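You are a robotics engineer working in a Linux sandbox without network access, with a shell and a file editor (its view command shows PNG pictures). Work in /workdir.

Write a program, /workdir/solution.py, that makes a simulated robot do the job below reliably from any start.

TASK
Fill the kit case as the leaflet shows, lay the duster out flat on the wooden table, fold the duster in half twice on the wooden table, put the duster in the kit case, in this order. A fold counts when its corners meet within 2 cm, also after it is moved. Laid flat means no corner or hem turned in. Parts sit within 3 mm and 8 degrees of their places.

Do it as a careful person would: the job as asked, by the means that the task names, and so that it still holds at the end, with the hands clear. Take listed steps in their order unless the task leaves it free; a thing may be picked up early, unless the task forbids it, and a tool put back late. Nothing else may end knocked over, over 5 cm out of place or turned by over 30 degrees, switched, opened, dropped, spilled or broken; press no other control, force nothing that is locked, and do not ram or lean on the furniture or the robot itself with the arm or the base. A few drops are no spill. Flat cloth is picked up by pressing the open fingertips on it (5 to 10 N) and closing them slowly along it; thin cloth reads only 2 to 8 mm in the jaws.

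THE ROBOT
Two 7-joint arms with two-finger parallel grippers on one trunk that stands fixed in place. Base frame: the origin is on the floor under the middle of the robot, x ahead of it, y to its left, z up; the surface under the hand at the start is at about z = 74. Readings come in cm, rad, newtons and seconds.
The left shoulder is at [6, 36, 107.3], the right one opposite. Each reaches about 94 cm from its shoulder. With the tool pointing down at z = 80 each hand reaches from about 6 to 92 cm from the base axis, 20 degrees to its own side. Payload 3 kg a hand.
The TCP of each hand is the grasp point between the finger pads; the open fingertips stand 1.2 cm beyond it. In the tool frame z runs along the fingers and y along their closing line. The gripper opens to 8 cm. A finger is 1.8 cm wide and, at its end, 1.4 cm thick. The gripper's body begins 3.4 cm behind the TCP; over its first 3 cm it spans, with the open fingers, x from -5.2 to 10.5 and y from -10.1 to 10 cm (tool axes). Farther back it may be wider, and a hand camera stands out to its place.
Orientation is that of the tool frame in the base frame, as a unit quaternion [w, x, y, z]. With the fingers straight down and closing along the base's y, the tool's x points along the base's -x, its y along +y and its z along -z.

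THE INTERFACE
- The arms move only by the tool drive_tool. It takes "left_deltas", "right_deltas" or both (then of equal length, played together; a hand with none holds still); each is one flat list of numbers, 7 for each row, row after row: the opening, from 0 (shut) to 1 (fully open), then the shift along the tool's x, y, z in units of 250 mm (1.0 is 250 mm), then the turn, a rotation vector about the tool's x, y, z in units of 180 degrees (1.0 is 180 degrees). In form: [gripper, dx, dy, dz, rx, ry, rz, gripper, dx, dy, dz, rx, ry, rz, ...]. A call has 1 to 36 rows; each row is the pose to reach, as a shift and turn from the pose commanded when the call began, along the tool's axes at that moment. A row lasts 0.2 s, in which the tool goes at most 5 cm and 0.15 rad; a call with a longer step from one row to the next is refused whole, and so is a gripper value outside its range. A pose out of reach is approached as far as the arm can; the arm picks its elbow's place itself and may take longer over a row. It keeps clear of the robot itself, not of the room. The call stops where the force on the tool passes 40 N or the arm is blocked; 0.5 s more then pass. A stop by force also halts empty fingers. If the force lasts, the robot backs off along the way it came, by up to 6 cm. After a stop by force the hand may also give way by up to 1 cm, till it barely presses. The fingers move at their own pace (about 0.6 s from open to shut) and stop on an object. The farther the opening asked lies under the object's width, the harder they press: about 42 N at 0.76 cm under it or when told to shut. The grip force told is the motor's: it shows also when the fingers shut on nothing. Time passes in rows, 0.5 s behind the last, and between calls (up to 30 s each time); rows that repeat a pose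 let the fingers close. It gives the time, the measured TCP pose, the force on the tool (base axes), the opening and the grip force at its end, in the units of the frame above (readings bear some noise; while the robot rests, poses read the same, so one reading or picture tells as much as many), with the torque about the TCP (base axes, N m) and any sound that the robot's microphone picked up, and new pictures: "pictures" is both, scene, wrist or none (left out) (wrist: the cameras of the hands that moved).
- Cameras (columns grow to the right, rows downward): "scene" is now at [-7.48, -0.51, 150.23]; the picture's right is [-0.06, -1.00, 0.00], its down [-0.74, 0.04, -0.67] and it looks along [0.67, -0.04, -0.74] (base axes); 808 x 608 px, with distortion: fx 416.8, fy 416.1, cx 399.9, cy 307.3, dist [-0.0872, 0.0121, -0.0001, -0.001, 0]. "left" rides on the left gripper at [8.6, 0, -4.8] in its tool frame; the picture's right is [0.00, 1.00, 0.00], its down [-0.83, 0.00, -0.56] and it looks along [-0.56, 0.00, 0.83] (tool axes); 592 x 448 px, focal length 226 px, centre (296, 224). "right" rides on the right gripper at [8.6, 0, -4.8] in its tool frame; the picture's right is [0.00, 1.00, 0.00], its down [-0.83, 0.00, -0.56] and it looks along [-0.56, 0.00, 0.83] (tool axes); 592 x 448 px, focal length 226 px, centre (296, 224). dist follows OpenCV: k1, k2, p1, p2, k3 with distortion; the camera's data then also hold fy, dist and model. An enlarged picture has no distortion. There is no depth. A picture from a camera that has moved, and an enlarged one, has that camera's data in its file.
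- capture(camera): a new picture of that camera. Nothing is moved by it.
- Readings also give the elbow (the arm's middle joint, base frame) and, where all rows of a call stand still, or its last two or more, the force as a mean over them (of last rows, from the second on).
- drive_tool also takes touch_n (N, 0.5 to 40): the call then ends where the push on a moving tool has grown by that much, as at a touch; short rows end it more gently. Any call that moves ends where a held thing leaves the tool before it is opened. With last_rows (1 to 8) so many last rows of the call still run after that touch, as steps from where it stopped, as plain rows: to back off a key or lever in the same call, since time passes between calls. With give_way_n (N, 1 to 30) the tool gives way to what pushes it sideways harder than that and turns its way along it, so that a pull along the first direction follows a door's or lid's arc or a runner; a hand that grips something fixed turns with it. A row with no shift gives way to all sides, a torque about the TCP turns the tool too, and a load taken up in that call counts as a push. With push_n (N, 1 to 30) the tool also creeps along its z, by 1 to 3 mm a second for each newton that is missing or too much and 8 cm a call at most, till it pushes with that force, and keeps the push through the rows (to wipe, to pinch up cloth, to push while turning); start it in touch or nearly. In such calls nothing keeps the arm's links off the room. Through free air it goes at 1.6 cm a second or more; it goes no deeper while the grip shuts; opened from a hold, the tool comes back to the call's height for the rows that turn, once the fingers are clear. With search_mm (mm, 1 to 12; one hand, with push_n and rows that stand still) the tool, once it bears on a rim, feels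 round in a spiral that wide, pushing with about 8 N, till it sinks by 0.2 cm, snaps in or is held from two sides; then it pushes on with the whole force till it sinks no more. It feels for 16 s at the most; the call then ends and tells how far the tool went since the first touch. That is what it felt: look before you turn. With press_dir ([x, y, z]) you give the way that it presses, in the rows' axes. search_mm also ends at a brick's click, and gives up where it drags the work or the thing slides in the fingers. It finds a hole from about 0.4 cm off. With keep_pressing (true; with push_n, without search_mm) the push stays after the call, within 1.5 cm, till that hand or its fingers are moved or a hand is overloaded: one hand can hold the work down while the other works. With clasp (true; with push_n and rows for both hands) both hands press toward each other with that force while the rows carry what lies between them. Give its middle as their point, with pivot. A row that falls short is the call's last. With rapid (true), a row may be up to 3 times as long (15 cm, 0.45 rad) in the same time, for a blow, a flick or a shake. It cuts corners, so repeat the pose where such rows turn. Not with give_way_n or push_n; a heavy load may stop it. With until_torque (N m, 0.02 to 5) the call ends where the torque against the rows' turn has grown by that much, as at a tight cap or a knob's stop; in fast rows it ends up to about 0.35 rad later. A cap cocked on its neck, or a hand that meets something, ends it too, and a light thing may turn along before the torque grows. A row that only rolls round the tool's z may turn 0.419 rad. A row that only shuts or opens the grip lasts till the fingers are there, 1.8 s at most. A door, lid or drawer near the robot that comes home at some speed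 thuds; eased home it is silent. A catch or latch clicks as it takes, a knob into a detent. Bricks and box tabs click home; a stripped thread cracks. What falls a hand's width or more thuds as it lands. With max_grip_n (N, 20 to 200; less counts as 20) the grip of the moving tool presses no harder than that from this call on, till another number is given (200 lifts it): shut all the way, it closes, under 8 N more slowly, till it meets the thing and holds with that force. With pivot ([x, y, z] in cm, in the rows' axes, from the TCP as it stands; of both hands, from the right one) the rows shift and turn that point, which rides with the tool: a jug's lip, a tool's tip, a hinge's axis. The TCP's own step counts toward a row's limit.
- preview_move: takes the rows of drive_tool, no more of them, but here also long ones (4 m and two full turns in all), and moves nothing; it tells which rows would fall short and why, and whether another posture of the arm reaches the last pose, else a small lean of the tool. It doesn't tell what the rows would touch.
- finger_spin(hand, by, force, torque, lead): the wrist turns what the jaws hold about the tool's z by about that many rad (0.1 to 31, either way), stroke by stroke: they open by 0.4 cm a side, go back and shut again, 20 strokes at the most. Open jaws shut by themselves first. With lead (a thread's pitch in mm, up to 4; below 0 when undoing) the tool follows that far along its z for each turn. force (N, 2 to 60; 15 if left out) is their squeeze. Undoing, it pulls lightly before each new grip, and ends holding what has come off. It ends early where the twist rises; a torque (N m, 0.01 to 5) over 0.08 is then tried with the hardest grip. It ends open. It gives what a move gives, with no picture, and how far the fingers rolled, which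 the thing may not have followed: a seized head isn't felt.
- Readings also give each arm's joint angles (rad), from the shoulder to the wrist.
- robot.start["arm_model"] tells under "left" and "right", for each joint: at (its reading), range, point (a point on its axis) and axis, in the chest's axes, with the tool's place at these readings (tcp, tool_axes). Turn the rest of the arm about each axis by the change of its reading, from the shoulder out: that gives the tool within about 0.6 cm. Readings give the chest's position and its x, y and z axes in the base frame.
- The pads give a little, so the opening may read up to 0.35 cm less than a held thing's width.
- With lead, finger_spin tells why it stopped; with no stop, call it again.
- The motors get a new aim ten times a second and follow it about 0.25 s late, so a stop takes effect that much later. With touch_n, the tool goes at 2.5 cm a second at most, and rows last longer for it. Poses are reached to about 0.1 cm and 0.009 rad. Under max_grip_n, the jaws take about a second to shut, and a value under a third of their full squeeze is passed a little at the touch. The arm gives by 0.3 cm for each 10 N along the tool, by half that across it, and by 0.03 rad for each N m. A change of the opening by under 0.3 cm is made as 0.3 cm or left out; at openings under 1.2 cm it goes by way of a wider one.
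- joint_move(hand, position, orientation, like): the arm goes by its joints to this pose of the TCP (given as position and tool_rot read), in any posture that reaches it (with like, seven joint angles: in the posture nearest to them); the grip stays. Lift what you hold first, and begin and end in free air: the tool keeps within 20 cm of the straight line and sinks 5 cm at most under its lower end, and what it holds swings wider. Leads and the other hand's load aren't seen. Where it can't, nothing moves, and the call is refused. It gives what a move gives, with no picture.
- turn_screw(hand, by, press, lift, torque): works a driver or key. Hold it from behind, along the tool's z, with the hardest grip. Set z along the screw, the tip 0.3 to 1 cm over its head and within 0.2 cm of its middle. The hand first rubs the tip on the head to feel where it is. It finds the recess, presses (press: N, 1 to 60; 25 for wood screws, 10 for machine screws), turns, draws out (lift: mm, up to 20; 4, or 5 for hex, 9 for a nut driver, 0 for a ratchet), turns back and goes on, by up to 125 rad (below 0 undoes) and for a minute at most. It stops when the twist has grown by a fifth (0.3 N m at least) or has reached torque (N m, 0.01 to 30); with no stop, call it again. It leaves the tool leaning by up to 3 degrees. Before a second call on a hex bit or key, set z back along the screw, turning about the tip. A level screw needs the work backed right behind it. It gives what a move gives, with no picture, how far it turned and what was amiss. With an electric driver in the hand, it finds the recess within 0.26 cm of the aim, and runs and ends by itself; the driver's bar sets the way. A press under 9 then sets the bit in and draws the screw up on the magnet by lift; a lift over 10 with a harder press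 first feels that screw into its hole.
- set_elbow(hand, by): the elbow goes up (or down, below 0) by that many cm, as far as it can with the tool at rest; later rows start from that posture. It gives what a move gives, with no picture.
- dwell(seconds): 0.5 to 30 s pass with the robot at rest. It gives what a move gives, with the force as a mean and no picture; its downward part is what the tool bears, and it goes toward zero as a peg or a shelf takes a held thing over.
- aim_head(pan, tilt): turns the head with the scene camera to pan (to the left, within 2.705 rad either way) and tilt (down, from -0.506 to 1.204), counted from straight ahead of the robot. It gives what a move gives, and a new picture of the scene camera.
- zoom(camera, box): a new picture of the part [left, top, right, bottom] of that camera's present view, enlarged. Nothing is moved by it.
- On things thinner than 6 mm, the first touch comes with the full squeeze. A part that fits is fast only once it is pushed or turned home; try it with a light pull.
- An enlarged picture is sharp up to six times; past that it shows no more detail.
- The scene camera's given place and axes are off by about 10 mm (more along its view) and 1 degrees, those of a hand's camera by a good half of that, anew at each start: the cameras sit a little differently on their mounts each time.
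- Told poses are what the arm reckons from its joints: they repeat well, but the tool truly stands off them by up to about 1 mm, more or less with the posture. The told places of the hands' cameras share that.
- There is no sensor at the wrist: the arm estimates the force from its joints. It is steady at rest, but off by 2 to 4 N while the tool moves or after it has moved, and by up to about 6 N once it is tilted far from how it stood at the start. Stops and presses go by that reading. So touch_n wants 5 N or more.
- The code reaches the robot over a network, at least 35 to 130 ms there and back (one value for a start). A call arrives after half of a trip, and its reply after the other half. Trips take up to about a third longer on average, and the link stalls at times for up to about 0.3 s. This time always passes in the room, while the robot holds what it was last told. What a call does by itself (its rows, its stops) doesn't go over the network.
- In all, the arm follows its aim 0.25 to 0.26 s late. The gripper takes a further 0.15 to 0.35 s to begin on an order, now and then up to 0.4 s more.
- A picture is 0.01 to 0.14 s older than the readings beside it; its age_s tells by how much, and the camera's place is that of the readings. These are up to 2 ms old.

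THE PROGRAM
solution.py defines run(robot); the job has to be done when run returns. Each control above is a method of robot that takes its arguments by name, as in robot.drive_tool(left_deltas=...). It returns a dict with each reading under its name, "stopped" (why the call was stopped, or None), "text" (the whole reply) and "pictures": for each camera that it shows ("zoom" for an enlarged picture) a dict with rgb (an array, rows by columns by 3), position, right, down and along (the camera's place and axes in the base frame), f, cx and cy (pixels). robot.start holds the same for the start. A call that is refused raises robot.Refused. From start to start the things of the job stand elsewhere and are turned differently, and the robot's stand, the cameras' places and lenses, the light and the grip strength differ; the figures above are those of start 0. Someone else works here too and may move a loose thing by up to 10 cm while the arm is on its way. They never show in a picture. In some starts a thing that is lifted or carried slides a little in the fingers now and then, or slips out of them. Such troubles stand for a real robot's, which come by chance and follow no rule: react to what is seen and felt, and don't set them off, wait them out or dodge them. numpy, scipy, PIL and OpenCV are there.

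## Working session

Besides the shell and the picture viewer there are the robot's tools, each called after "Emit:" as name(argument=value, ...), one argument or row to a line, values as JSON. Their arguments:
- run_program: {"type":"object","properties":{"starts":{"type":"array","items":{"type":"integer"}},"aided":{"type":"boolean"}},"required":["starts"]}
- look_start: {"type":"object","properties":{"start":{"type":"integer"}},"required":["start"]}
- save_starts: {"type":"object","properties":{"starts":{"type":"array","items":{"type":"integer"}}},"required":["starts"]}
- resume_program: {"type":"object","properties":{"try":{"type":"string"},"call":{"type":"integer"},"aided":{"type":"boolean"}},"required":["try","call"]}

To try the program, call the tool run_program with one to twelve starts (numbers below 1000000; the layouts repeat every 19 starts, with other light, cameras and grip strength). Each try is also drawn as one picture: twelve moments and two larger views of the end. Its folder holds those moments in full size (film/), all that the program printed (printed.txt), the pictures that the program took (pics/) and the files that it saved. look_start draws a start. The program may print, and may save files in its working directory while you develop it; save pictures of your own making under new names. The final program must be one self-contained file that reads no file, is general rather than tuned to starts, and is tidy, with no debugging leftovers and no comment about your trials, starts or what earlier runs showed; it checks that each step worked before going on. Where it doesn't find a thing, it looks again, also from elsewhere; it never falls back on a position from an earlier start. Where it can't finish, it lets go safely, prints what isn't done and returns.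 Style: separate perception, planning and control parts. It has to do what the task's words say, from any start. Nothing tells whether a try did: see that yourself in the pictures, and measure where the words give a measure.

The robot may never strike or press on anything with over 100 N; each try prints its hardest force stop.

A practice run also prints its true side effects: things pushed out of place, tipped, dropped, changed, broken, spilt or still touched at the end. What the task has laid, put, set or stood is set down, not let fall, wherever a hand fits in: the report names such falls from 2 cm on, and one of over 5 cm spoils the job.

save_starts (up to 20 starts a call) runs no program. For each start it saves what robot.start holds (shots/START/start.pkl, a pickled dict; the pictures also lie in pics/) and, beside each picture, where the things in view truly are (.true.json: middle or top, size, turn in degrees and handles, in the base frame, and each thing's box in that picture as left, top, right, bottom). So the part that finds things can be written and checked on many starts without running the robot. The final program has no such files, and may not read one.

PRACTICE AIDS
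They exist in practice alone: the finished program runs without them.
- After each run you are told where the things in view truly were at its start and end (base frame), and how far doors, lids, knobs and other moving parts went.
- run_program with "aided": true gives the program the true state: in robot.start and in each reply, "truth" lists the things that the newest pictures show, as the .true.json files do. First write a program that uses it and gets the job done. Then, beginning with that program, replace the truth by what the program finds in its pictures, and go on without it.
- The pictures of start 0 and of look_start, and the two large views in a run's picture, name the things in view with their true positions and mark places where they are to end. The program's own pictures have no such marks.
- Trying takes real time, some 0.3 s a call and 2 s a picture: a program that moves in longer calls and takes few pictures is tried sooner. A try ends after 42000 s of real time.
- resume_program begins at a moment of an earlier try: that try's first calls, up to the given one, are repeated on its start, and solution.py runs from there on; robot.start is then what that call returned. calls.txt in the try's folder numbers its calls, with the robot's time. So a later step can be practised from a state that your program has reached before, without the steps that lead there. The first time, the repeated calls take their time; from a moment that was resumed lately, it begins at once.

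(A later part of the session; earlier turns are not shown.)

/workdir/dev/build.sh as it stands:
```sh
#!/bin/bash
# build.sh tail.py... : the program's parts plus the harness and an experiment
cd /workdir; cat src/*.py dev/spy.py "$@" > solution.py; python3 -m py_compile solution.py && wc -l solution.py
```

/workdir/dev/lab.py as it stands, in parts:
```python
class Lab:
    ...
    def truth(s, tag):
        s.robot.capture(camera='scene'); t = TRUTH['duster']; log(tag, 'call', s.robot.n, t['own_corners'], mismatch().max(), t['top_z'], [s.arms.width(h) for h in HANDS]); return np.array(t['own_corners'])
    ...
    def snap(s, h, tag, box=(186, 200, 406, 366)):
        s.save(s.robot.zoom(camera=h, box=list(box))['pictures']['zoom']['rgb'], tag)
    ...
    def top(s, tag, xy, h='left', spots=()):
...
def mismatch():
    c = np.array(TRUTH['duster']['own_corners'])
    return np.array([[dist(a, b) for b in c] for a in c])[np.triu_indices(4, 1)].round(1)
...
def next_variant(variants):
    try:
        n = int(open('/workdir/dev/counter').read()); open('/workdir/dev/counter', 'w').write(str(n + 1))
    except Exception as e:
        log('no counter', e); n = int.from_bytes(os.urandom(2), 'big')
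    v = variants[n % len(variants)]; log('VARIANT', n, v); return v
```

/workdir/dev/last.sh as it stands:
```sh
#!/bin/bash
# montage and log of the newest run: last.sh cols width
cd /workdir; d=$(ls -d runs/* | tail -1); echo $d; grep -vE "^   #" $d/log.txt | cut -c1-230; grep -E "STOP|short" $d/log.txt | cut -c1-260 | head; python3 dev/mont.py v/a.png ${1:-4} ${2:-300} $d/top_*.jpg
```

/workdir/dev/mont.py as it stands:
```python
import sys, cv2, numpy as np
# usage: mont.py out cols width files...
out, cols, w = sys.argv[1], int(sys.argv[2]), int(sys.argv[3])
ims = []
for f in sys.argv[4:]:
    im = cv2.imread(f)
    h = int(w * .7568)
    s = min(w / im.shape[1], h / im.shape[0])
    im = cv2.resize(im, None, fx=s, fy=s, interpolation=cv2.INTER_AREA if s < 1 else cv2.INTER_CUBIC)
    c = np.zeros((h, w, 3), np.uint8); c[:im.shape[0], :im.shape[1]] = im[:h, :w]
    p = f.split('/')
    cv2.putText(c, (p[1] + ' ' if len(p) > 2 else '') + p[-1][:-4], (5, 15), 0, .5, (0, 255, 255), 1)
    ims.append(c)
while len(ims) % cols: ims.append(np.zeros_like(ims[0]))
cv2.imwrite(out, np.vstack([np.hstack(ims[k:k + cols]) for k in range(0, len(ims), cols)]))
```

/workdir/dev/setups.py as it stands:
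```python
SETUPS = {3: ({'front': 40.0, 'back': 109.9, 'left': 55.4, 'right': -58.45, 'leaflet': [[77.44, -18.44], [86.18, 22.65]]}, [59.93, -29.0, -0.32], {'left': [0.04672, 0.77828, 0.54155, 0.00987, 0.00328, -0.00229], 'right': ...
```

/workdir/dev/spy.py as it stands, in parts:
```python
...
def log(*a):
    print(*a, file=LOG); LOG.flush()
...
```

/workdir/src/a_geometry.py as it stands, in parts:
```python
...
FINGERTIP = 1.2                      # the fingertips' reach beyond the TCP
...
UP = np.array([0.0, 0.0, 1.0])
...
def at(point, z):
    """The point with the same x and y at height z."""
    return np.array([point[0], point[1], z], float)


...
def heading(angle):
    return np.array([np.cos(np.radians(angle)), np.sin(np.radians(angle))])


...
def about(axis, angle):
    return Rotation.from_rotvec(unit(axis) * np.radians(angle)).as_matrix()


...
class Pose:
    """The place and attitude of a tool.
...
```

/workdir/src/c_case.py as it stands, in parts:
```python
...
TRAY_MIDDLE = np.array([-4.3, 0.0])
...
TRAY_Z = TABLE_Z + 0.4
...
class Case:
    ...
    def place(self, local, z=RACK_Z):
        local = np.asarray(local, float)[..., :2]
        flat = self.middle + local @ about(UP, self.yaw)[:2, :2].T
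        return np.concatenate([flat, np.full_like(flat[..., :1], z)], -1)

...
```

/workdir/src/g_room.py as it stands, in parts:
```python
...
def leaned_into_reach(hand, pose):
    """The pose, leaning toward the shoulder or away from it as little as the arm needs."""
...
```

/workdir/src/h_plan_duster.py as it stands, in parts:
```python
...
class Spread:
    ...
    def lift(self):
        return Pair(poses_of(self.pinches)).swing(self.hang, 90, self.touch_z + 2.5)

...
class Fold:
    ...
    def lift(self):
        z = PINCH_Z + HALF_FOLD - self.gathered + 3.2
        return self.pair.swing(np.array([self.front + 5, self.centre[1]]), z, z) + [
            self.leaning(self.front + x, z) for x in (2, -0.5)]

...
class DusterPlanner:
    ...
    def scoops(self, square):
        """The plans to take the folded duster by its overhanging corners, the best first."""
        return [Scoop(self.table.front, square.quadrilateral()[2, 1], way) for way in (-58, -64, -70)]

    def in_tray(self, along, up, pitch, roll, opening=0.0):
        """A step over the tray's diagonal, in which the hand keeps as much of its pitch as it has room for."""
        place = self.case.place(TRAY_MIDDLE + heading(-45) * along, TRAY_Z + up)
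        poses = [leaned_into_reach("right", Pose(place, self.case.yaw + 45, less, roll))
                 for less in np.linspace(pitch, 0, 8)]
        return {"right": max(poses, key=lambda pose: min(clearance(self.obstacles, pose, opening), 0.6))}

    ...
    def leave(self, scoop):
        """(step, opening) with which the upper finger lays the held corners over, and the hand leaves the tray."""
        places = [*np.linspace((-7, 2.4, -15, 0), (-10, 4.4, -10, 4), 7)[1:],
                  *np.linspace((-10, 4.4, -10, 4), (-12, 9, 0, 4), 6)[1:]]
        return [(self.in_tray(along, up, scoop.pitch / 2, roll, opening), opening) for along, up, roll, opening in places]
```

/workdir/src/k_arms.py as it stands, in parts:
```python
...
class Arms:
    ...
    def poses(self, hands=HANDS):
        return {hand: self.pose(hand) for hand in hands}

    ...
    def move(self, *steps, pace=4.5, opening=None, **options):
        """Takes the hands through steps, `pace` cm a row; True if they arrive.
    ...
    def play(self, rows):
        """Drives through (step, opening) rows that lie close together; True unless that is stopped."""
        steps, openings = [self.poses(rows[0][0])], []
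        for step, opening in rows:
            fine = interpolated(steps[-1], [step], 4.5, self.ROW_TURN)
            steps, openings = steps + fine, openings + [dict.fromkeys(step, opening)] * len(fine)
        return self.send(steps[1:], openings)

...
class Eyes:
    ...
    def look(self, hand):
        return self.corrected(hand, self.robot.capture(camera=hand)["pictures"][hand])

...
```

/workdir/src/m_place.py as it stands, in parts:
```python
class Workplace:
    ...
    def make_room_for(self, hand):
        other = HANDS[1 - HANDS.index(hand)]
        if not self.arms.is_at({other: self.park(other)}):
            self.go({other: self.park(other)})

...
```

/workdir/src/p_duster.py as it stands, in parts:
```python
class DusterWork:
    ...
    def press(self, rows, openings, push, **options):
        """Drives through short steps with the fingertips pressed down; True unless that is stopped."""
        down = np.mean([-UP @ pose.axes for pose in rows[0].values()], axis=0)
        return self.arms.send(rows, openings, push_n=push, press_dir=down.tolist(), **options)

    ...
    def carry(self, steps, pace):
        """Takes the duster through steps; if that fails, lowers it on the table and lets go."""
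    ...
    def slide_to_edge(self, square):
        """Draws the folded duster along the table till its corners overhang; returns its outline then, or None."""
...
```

```bash
cd /workdir && dev/last.sh 4 400; grep "   #" runs/059_start15/log.txt | tail -16 | cut -c1-150
```

```text
runs/059_start15
START call 1 [[31.7, 10.3, 74.4], [32.3, 11.1, 74.3], [32.5, 10.6, 74.1], [33.2, 10.9, 75.3]] 1.8 76.2 [7.97, 7.99]
SQUARE [16.38 16.04 16.7  16.84] 275.515625 [[48.7, -5.6], [48.5, 10.5], [31.8, 11.0], [32.3, -5.8]]
SLID call 21 [[22.2, 10.4, 73.7], [22.8, 11.2, 73.7], [23.4, 10.6, 72.9], [23.6, 10.9, 75.3]] 2.4 76.2 [7.97, 7.99]
SQUARE [16.38 16.07 16.45 16.83] 273.6875 [[39.1, -5.6], [38.8, 10.5], [22.4, 11.0], [22.7, -5.8]] 2.6174241486287677
SHUT call 31 [[23.1, 9.4, 78.4], [23.9, 10.1, 78.4], [24.0, 9.6, 77.7], [24.7, 10.2, 78.3]] 1.8 78.4 [7.97, 0.43]
HANG call 34 [[34.0, -1.3, 104.6], [34.6, -0.6, 104.6], [34.3, -0.7, 103.9], [35.2, -0.2, 104.1]] 1.7 104.6 [7.97, 0.43]
OVER call 38 [[47.3, -40.3, 103.9], [48.0, -39.5, 103.9], [47.6, -39.6, 103.1], [48.6, -39.1, 103.4]] 1.8 103.9 [7.97, 0.43]
LAID call 54 [[35.6, -28.6, 78.5], [36.2, -27.8, 78.5], [36.0, -28.2, 77.7], [36.9, -27.5, 78.1]] 1.7 78.5 [7.97, 0.43]
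OPEN call 57 [[32.8, -26.1, 75.7], [33.2, -24.8, 75.0], [33.0, -25.2, 74.7], [34.8, -25.5, 76.1]] 2.3 76.2 [7.97, 4.0]
TRAY [ 40.69 -34.    78.  ]
TOP end [[32.8, -26.1, 75.7], [33.2, -24.8, 75.0], [33.0, -25.2, 74.7], [34.8, -25.5, 76.1]] [1.5 1.4 2.1 0.5 2.1 2.3] 76.2
   #25 t=314.6 r13  r [25.01 11.89 83.2 ] a=[ 32   0 -38] F=[-1  0  0] w=7.99 e=16 
   #27 t=316.2 set_elbow right 7 
   #28 t=320.4 r18 {'touch_n': 10} r [25.08 12.07 74.36] a=[ 32   0 -38] F=[-1 -2  0] w=7.99 e=11 
   #29 t=323.7 r13  r [25.14  6.05 77.94] a=[ 32   0 -38] F=[ 1  0 -1] w=7.99 e=12 
   #30 t=326.6 r9  r [23.69  8.59 76.96] a=[ 32   0 -38] F=[ 0 -1  0] w=0.43 e=12 
   #33 t=330.9 r16  r [ 33.65  -1.49 102.97] a=[45 13  0] F=[-1  0  1] w=0.43 e=-5 
   #37 t=337.1 r26  r [ 47.   -40.42 102.24] a=[45 13  0] F=[0 0 2] w=0.43 e=-19 
   #41 t=339.4 set_elbow right -5 
   #42 t=341.1 r5  r [ 47.1  -40.36  95.72] a=[45 13  0] F=[0 0 1] w=0.43 e=-6 
   #45 t=343.2 r6  r [ 43.3  -36.58  90.33] a=[45 13 -8] F=[-2 -2  0] w=0.43 e=-5 
   #48 t=345.6 r7  r [ 39.33 -32.64  83.85] a=[ 45  13 -15] F=[0 0 0] w=0.43 e=-2 
   #51 t=347.9 r7  r [ 35.67 -29.17  76.89] a=[ 45  13 -15] F=[ 1 -2  6] w=0.43 e=3 
   #56 t=351.6 r11  r [ 32.2  -25.5   83.37] a=[46 14  3] F=[ 1  0 -1] w=4.0 e=-3 
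   #59 t=353.0 r2  r [ 32.15 -25.49  87.9 ] a=[46 14  3] F=[0 0 2] w=4.0 e=-7 
   #61 t=354.4 set_elbow left 7 
   #62 t=356.7 r8  l [ 39.94  35.01 107.96] a=[0 0 0] F=[1 0 1] w=7.97 e=3 | r [ 38.61 -34.03 106.11] a=[ 0 25  0] F=[ 0 -2  0] w=7.99 e=-12 
```

View /workdir/v/a.png

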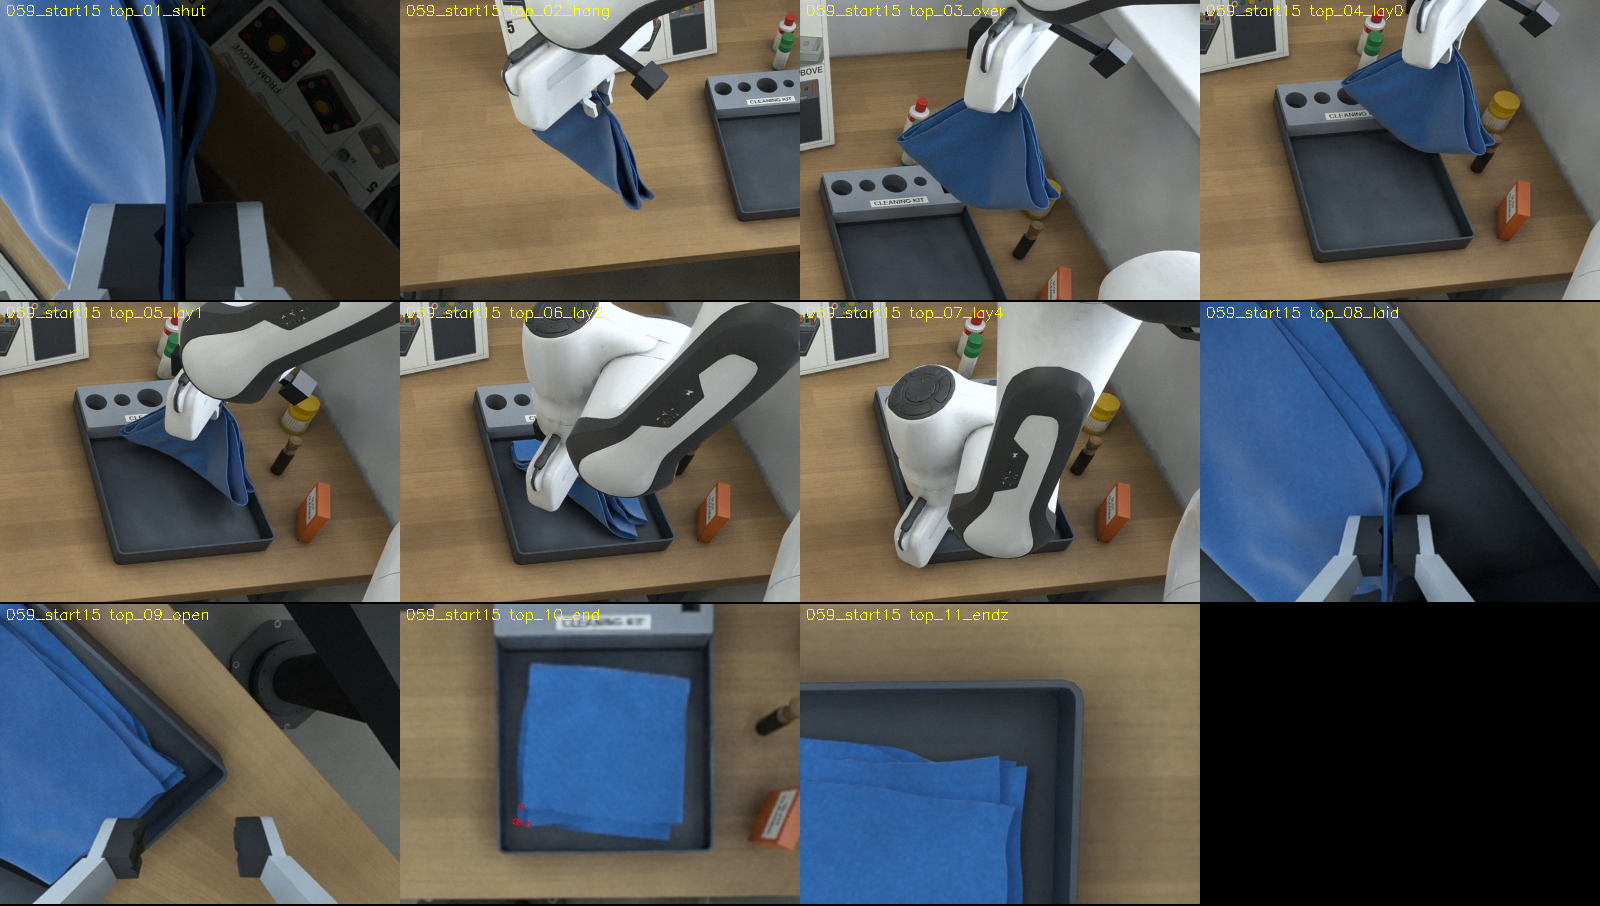

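```bash
cd /workdir && cat > dev/c23.py <<'EOF'
SETUP = SETUPS[15]
def experiment(lab, arms):
    work = lab.work; P = lab.planner; F = lab.place.table.front
    path, = next_variant([(((9, 28, 0), (10, 21, 0), (6, 14, -8), (1.5, 7.5, -15), (-2.5, 3.6, -15), (-7.5, 2.7, -15)),),
                          (((9, 28, 0), (10, 21, 0), (6, 14, -15), (1.5, 8.5, -30), (-2, 5.2, -30), (-6, 4.8, -30), (-7.5, 2.7, -15)),)])
    c = lab.truth('START'); K = c[:, :2].mean(0); work.seen_at = K[1] - 8; order = np.argsort(c[:, 2])
    def rel(tag):
        c = lab.truth(tag)[order]; log('   REL', tag, ((c - c[0]) @ about(UP, -45))[1:].round(1).tolist())
    rel('START')
    sq = work.slide_to_edge(work.look()); rel('SLID')
    lab.place.make_room_for('right')
    plan = next(filter(work.scoop, P.scoops(sq)), None)
    over, *lay = [P.in_tray(a, u, plan.pitch, r) for a, u, r in path]
    work.carry(plan.lift() + [over], 2.0)
    work.carry(lay, 1.4); lab.snap('right', 'laid', (60, 60, 532, 414))
    arms.play(P.leave(plan)[1:]); rel('OPEN'); lab.snap('right', 'open', (60, 60, 532, 414))
    c = lab.place.case.place(TRAY_MIDDLE); log('TRAY', c); lab.top('end', c[:2], 'right', spots=[c + [-8, 8, 0]])
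EOF
echo 0 > dev/counter; dev/build.sh dev/setups.py dev/lab.py dev/c23.py
```

```text
2491 solution.py
```

Emit:
resume_program(
  try="054_start15",
  call=139,
  aided=true,
)

```text
start 15: the program ran to its end; ended at 351 s after 45 calls; force stops 0; side effects: none; picture: runs/060_start15/film.png
truly, at the start (base frame, cm): contact fluid bottle middle [69.9, -41.8, 78.3], turned 125.0 degrees; swab tube middle [64.2, -39.6, 78.3], turned 54.0 degrees; polish tin middle [51.5, -57.0, 76.8], turned -15.0 degrees; dust brush middle [43.1, -51.0, 77.8], turned -65.0 degrees; cleaning cartridge middle [33.4, -51.1, 77.3], turned -24.0 degrees; duster middle [54.4, 27.2, 76.1], its own corners [[51.0, 23.1, 74.1], [42.4, 29.6, 74.1], [59.0, 24.9, 78.6], [62.6, 19.3, 74.1]], 23% lying open; wooden table top [60.0, -6.5, 74.0], turned 90.0 degrees; kit case top [40.7, -34.0, 74.4], turned 90.0 degrees; leaflet middle [75.6, -5.7, 87.3], turned -80.0 degrees; kit case middle [45.0, -34.0, 76.0], turned -90.0 degrees
truly, at the end (base frame, cm): contact fluid bottle middle [69.9, -41.8, 78.3], turned 125.0 degrees; swab tube middle [64.2, -39.6, 78.3], turned 54.0 degrees; polish tin middle [51.5, -57.0, 76.8], turned -15.0 degrees; dust brush middle [43.1, -51.0, 77.8], turned -65.0 degrees; cleaning cartridge middle [33.4, -51.1, 77.3], turned -24.0 degrees; duster middle [38.3, -31.9, 75.1], its own corners [[32.0, -25.0, 74.8], [32.3, -24.0, 74.8], [30.9, -23.6, 74.5], [32.9, -24.7, 75.9]], 24% lying open; wooden table top [60.0, -6.5, 74.0], turned 90.0 degrees; kit case top [40.7, -34.0, 74.4], turned 90.0 degrees; kit case middle [45.0, -34.0, 76.0], turned -90.0 degrees; grey supply plug middle [46.0, 60.9, 74.6], turned -180.0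 degrees; grey supply plug middle [56.0, 58.9, 74.6], turned -180.0 degrees
```

Emit:
resume_program(
  try="054_start15",
  call=139,
  aided=true,
)

```text
start 15: the program ran to its end; ended at 353 s after 45 calls; force stops 0; side effects: none; picture: runs/061_start15/film.png
truly, at the start (base frame, cm): contact fluid bottle middle [69.9, -41.8, 78.3], turned 125.0 degrees; swab tube middle [64.2, -39.6, 78.3], turned 54.0 degrees; polish tin middle [51.5, -57.0, 76.8], turned -15.0 degrees; dust brush middle [43.1, -51.0, 77.8], turned -65.0 degrees; cleaning cartridge middle [33.4, -51.1, 77.3], turned -24.0 degrees; duster middle [54.4, 27.2, 76.1], its own corners [[51.0, 23.1, 74.1], [42.4, 29.6, 74.1], [59.0, 24.9, 78.6], [62.6, 19.3, 74.1]], 23% lying open; wooden table top [60.0, -6.5, 74.0], turned 90.0 degrees; kit case top [40.7, -34.0, 74.4], turned 90.0 degrees; leaflet middle [75.6, -5.7, 87.3], turned -80.0 degrees; kit case middle [45.0, -34.0, 76.0], turned -90.0 degrees
truly, at the end (base frame, cm): contact fluid bottle middle [69.9, -41.8, 78.3], turned 125.0 degrees; swab tube middle [64.2, -39.6, 78.3], turned 54.0 degrees; polish tin middle [51.5, -57.0, 76.8], turned -15.0 degrees; dust brush middle [43.1, -51.0, 77.8], turned -65.0 degrees; cleaning cartridge middle [33.4, -51.1, 77.3], turned -24.0 degrees; duster middle [40.5, -33.7, 74.8], its own corners [[33.2, -25.8, 76.0], [33.4, -24.8, 75.0], [33.3, -25.2, 74.6], [35.2, -25.4, 76.6]], 26% lying open; wooden table top [60.0, -6.5, 74.0], turned 90.0 degrees; kit case top [40.7, -34.0, 74.4], turned 90.0 degrees; kit case middle [45.0, -34.0, 76.0], turned -90.0 degrees; grey supply plug middle [46.0, 60.9, 74.6], turned -180.0 degrees; grey supply plug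 middle [56.0, 58.9, 74.6], turned -180.0 degrees
```

```bash
cd /workdir; for d in runs/060* runs/061*; do grep -E "VARIANT|REL|TOP|STOP|Error" $d/log.txt | cut -c1-200; done; python3 dev/mont.py v/a.png 4 400 runs/060*/top_*.jpg runs/061*/top_*.jpg
```

```text
VARIANT 0 (((9, 28, 0), (10, 21, 0), (6, 14, -8), (1.5, 7.5, -15), (-2.5, 3.6, -15), (-7.5, 2.7, -15)),)
   REL START [[-0.5, 0.2, 0.2], [-0.4, -0.8, 0.3], [0.3, 0.7, 1.2]]
   REL SLID [[-0.8, -0.1, 0.8], [-0.6, -1.1, 0.9], [-0.1, 0.4, 2.4]]
   REL OPEN [[1.3, 0.7, 0.3], [1.8, -0.2, 0.3], [2.2, 0.6, 1.4]]
TOP end [[32.0, -25.0, 74.8], [32.3, -24.0, 74.8], [30.9, -23.6, 74.5], [32.9, -24.7, 75.9]] [1.  1.8 1.5 1.5 1.4 2.7] 78.4
VARIANT 1 (((9, 28, 0), (10, 21, 0), (6, 14, -15), (1.5, 8.5, -30), (-2, 5.2, -30), (-6, 4.8, -30), (-7.5, 2.7, -15)),)
   REL START [[-0.5, 0.2, 0.2], [-0.4, -0.8, 0.3], [0.3, 0.7, 1.2]]
   REL SLID [[-0.8, -0.0, 0.8], [-0.7, -1.0, 0.9], [-0.1, 0.4, 2.4]]
   REL OPEN [[-0.2, 0.4, 0.4], [0.4, -0.5, 1.4], [1.5, 1.2, 2.0]]
TOP end [[33.2, -25.8, 76.0], [33.4, -24.8, 75.0], [33.3, -25.2, 74.6], [35.2, -25.4, 76.6]] [1.4 1.5 2.1 0.6 2.5 2.8] 76.6
```

View /workdir/v/a.png

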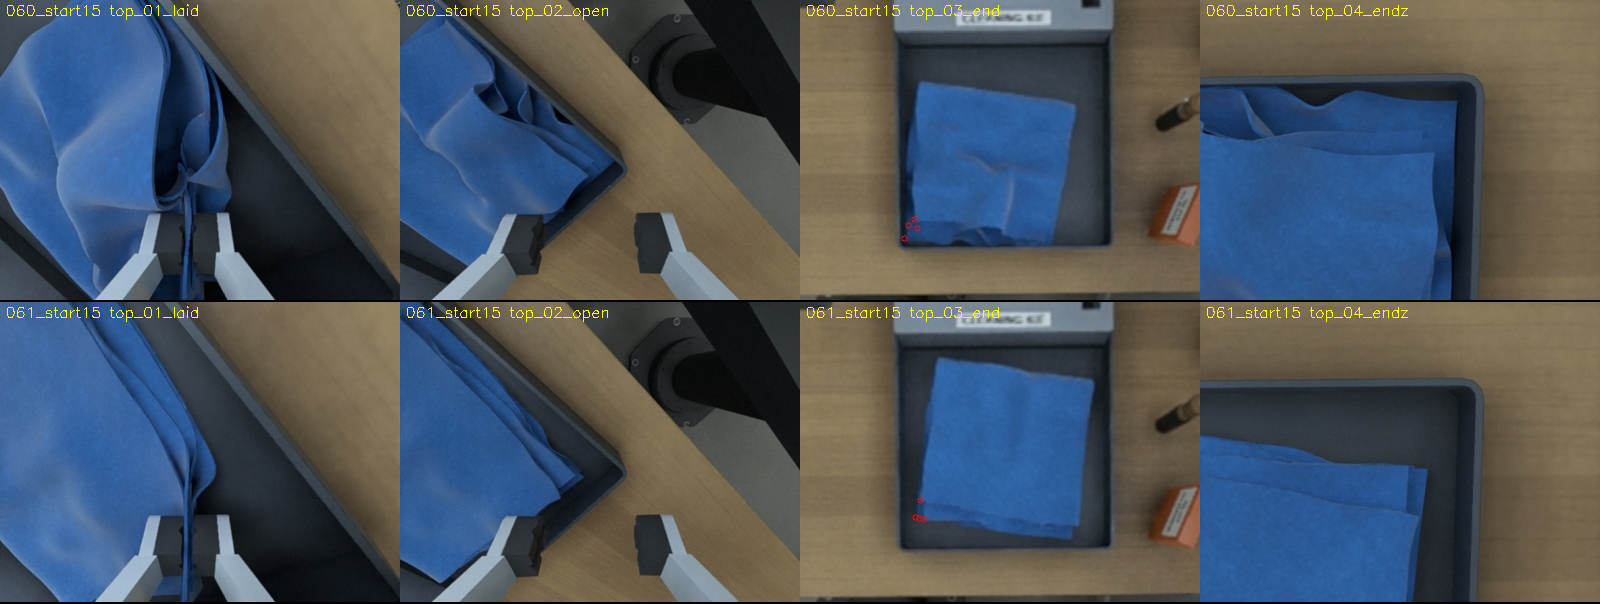

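```bash
cd /workdir; cat > dev/c24.py <<'EOF'
SETUP = SETUPS[15]
def experiment(lab, arms):
    work = lab.work; P = lab.planner; F = lab.place.table.front
    path, seq = next_variant([(((9, 28, 0), (9, 22, 0), (3, 17, -8), (-3, 10.5, -15), (-7, 5, -15), (-7.5, 2.7, -15)), 'pat'),
                              (((9, 28, 0), (9, 22, 0), (3, 17, -8), (-3, 10.5, -15), (-7, 5, -15), (-7.5, 2.7, -15)), 'brush')])
    c = lab.truth('START'); K = c[:, :2].mean(0); work.seen_at = K[1] - 8; order = np.argsort(c[:, 2])
    def rel(tag):
        c = lab.truth(tag)[order]; log('   REL', tag, (c - c[0])[1:].round(1).tolist(), mismatch().max()); return c
    rel('START')
    sq = work.slide_to_edge(work.look()); rel('SLID')
    lab.place.make_room_for('right')
    plan = next(filter(work.scoop, P.scoops(sq)), None)
    over, *lay = [P.in_tray(a, u, plan.pitch, r) for a, u, r in path]
    work.carry(plan.lift() + [over], 2.0)
    work.carry(lay, 1.4); lab.snap('right', 'laid', (60, 60, 532, 414))
    arms.play(P.leave(plan)[1:]); K = rel('OPEN').mean(0); lab.snap('right', 'open', (60, 60, 532, 414))
    d = at(heading(-45), 0); H = lambda inside, tip: {'right': leaned_into_reach('right', Pose(at(K + d * inside, TRAY_Z + tip + FINGERTIP), 45, 8))}
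    if seq == 'pat':
        for inside in (2.0, 5.0):
            arms.move(H(inside, 5), opening=0.0); arms.move(H(inside, 1.2), pace=1.0)
            now = arms.poses(['right']); work.press([now] * 5, [{'right': 0.0}] * 5, 5.0); arms.move(H(inside, 5), pace=1.0); rel(f'PAT{inside}'); lab.snap('right', 'pat', (60, 60, 532, 414))
    else:
        for tip in (1.0, 0.7):
            arms.move(H(9, 4), opening=0.0); arms.move(H(9, tip), pace=1.0); arms.move(H(2, tip), pace=1.0); arms.move(H(2, 5), pace=1.0); rel(f'BRUSH{tip}'); lab.snap('right', 'brush', (60, 60, 532, 414))
    c = lab.place.case.place(TRAY_MIDDLE); log('TRAY', c); lab.top('end', c[:2], 'right', spots=[c + [-8, 8, 0]])
EOF
echo 0 > dev/counter; dev/build.sh dev/setups.py dev/lab.py dev/c24.py
```

```text
2499 solution.py
```

Emit:
resume_program(
  try="054_start15",
  call=139,
  aided=true,
)

```text
start 15: the program ran to its end; ended at 366 s after 58 calls; force stops 0; side effects: none; picture: runs/062_start15/film.png
truly, at the start (base frame, cm): contact fluid bottle middle [69.9, -41.8, 78.3], turned 125.0 degrees; swab tube middle [64.2, -39.6, 78.3], turned 54.0 degrees; polish tin middle [51.5, -57.0, 76.8], turned -15.0 degrees; dust brush middle [43.1, -51.0, 77.8], turned -65.0 degrees; cleaning cartridge middle [33.4, -51.1, 77.3], turned -24.0 degrees; duster middle [54.4, 27.2, 76.1], its own corners [[51.0, 23.1, 74.1], [42.4, 29.6, 74.1], [59.0, 24.9, 78.6], [62.6, 19.3, 74.1]], 23% lying open; wooden table top [60.0, -6.5, 74.0], turned 90.0 degrees; kit case top [40.7, -34.0, 74.4], turned 90.0 degrees; leaflet middle [75.6, -5.7, 87.3], turned -80.0 degrees; kit case middle [45.0, -34.0, 76.0], turned -90.0 degrees
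truly, at the end (base frame, cm): contact fluid bottle middle [69.9, -41.8, 78.3], turned 125.0 degrees; swab tube middle [64.2, -39.6, 78.3], turned 54.0 degrees; polish tin middle [51.5, -57.0, 76.8], turned -15.0 degrees; dust brush middle [43.1, -51.0, 77.8], turned -65.0 degrees; cleaning cartridge middle [33.4, -51.1, 77.3], turned -24.0 degrees; duster middle [40.4, -33.4, 74.8], its own corners [[32.8, -25.5, 75.1], [33.0, -24.7, 74.7], [32.8, -25.2, 74.5], [34.6, -24.9, 75.8]], 26% lying open; wooden table top [60.0, -6.5, 74.0], turned 90.0 degrees; kit case top [40.7, -34.0, 74.4], turned 90.0 degrees; kit case middle [45.0, -34.0, 76.0], turned -90.0 degrees; grey supply plug middle [46.0, 60.9, 74.6], turned -180.0 degrees; grey supply plug middle [56.0, 58.9, 74.6], turned -180.0 degrees
```

Emit:
resume_program(
  try="054_start15",
  call=139,
  aided=true,
)

```text
start 15: the program ran to its end; ended at 367 s after 58 calls; force stops 0; side effects: none; picture: runs/063_start15/film.png
truly, at the start (base frame, cm): contact fluid bottle middle [69.9, -41.8, 78.3], turned 125.0 degrees; swab tube middle [64.2, -39.6, 78.3], turned 54.0 degrees; polish tin middle [51.5, -57.0, 76.8], turned -15.0 degrees; dust brush middle [43.1, -51.0, 77.8], turned -65.0 degrees; cleaning cartridge middle [33.4, -51.1, 77.3], turned -24.0 degrees; duster middle [54.4, 27.2, 76.1], its own corners [[51.0, 23.1, 74.1], [42.4, 29.6, 74.1], [59.0, 24.9, 78.6], [62.6, 19.3, 74.1]], 23% lying open; wooden table top [60.0, -6.5, 74.0], turned 90.0 degrees; kit case top [40.7, -34.0, 74.4], turned 90.0 degrees; leaflet middle [75.6, -5.7, 87.3], turned -80.0 degrees; kit case middle [45.0, -34.0, 76.0], turned -90.0 degrees
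truly, at the end (base frame, cm): contact fluid bottle middle [69.9, -41.8, 78.3], turned 125.0 degrees; swab tube middle [64.2, -39.6, 78.3], turned 54.0 degrees; polish tin middle [51.5, -57.0, 76.8], turned -15.0 degrees; dust brush middle [43.1, -51.0, 77.8], turned -65.0 degrees; cleaning cartridge middle [33.4, -51.1, 77.3], turned -24.0 degrees; duster middle [38.9, -31.6, 74.8], its own corners [[31.1, -24.0, 75.7], [31.5, -23.6, 74.5], [31.2, -23.7, 74.5], [32.5, -23.6, 76.8]], 25% lying open; wooden table top [60.0, -6.5, 74.0], turned 90.0 degrees; kit case top [40.7, -34.0, 74.4], turned 90.0 degrees; kit case middle [45.0, -34.0, 76.0], turned -90.0 degrees; grey supply plug middle [46.0, 60.9, 74.6], turned -180.0 degrees; grey supply plug middle [56.0, 58.9, 74.6], turned -180.0 degrees
```

```bash
cd /workdir; for d in runs/062* runs/063*; do grep -E "VARIANT|REL|TOP|STOP|Error" $d/log.txt | cut -c1-200; done; python3 dev/mont.py v/a.png 6 320 runs/062*/top_*.jpg runs/063*/top_*.jpg
```

```text
VARIANT 0 (((9, 28, 0), (9, 22, 0), (3, 17, -8), (-3, 10.5, -15), (-7, 5, -15), (-7.5, 2.7, -15)), 'pat')
   REL START [[-0.2, 0.5, 0.2], [-0.8, -0.3, 0.3], [0.7, 0.3, 1.2]] 1.8
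   REL SLID [[-0.5, 0.5, 0.8], [-1.2, -0.3, 0.8], [0.3, 0.3, 2.4]] 2.4
   REL OPEN [[0.2, 0.5, 0.2], [0.0, -0.3, 0.6], [1.8, 0.3, 1.3]] 2.2
   REL PAT2.0 [[0.2, 0.5, 0.2], [0.0, -0.3, 0.6], [1.8, 0.3, 1.3]] 2.2
   REL PAT5.0 [[0.2, 0.5, 0.2], [0.0, -0.3, 0.6], [1.8, 0.3, 1.3]] 2.2
TOP end [[32.8, -25.5, 75.1], [33.0, -24.7, 74.7], [32.8, -25.2, 74.5], [34.6, -24.9, 75.8]] [0.9 0.7 2.  0.6 2.  2.2] 76.4
VARIANT 1 (((9, 28, 0), (9, 22, 0), (3, 17, -8), (-3, 10.5, -15), (-7, 5, -15), (-7.5, 2.7, -15)), 'brush')
   REL START [[-0.2, 0.5, 0.2], [-0.8, -0.3, 0.3], [0.7, 0.3, 1.2]] 1.8
   REL SLID [[-0.6, 0.6, 0.8], [-1.3, -0.2, 0.9], [0.2, 0.4, 2.4]] 2.4
   REL OPEN [[0.3, 0.4, 0.2], [0.0, -0.4, 0.8], [1.8, 0.2, 1.5]] 2.4
   REL BRUSH1.0 [[0.3, 0.4, 0.2], [0.0, -0.4, 0.8], [1.8, 0.2, 1.4]] 2.3
   REL BRUSH0.7 [[0.3, 0.1, 0.0], [-0.1, -0.3, 1.2], [1.3, 0.1, 2.3]] 2.6
TOP end [[31.1, -24.0, 75.7], [31.5, -23.6, 74.5], [31.2, -23.7, 74.5], [32.5, -23.6, 76.8]] [1.3 1.2 1.8 0.3 2.5 2.6] 76.8
```

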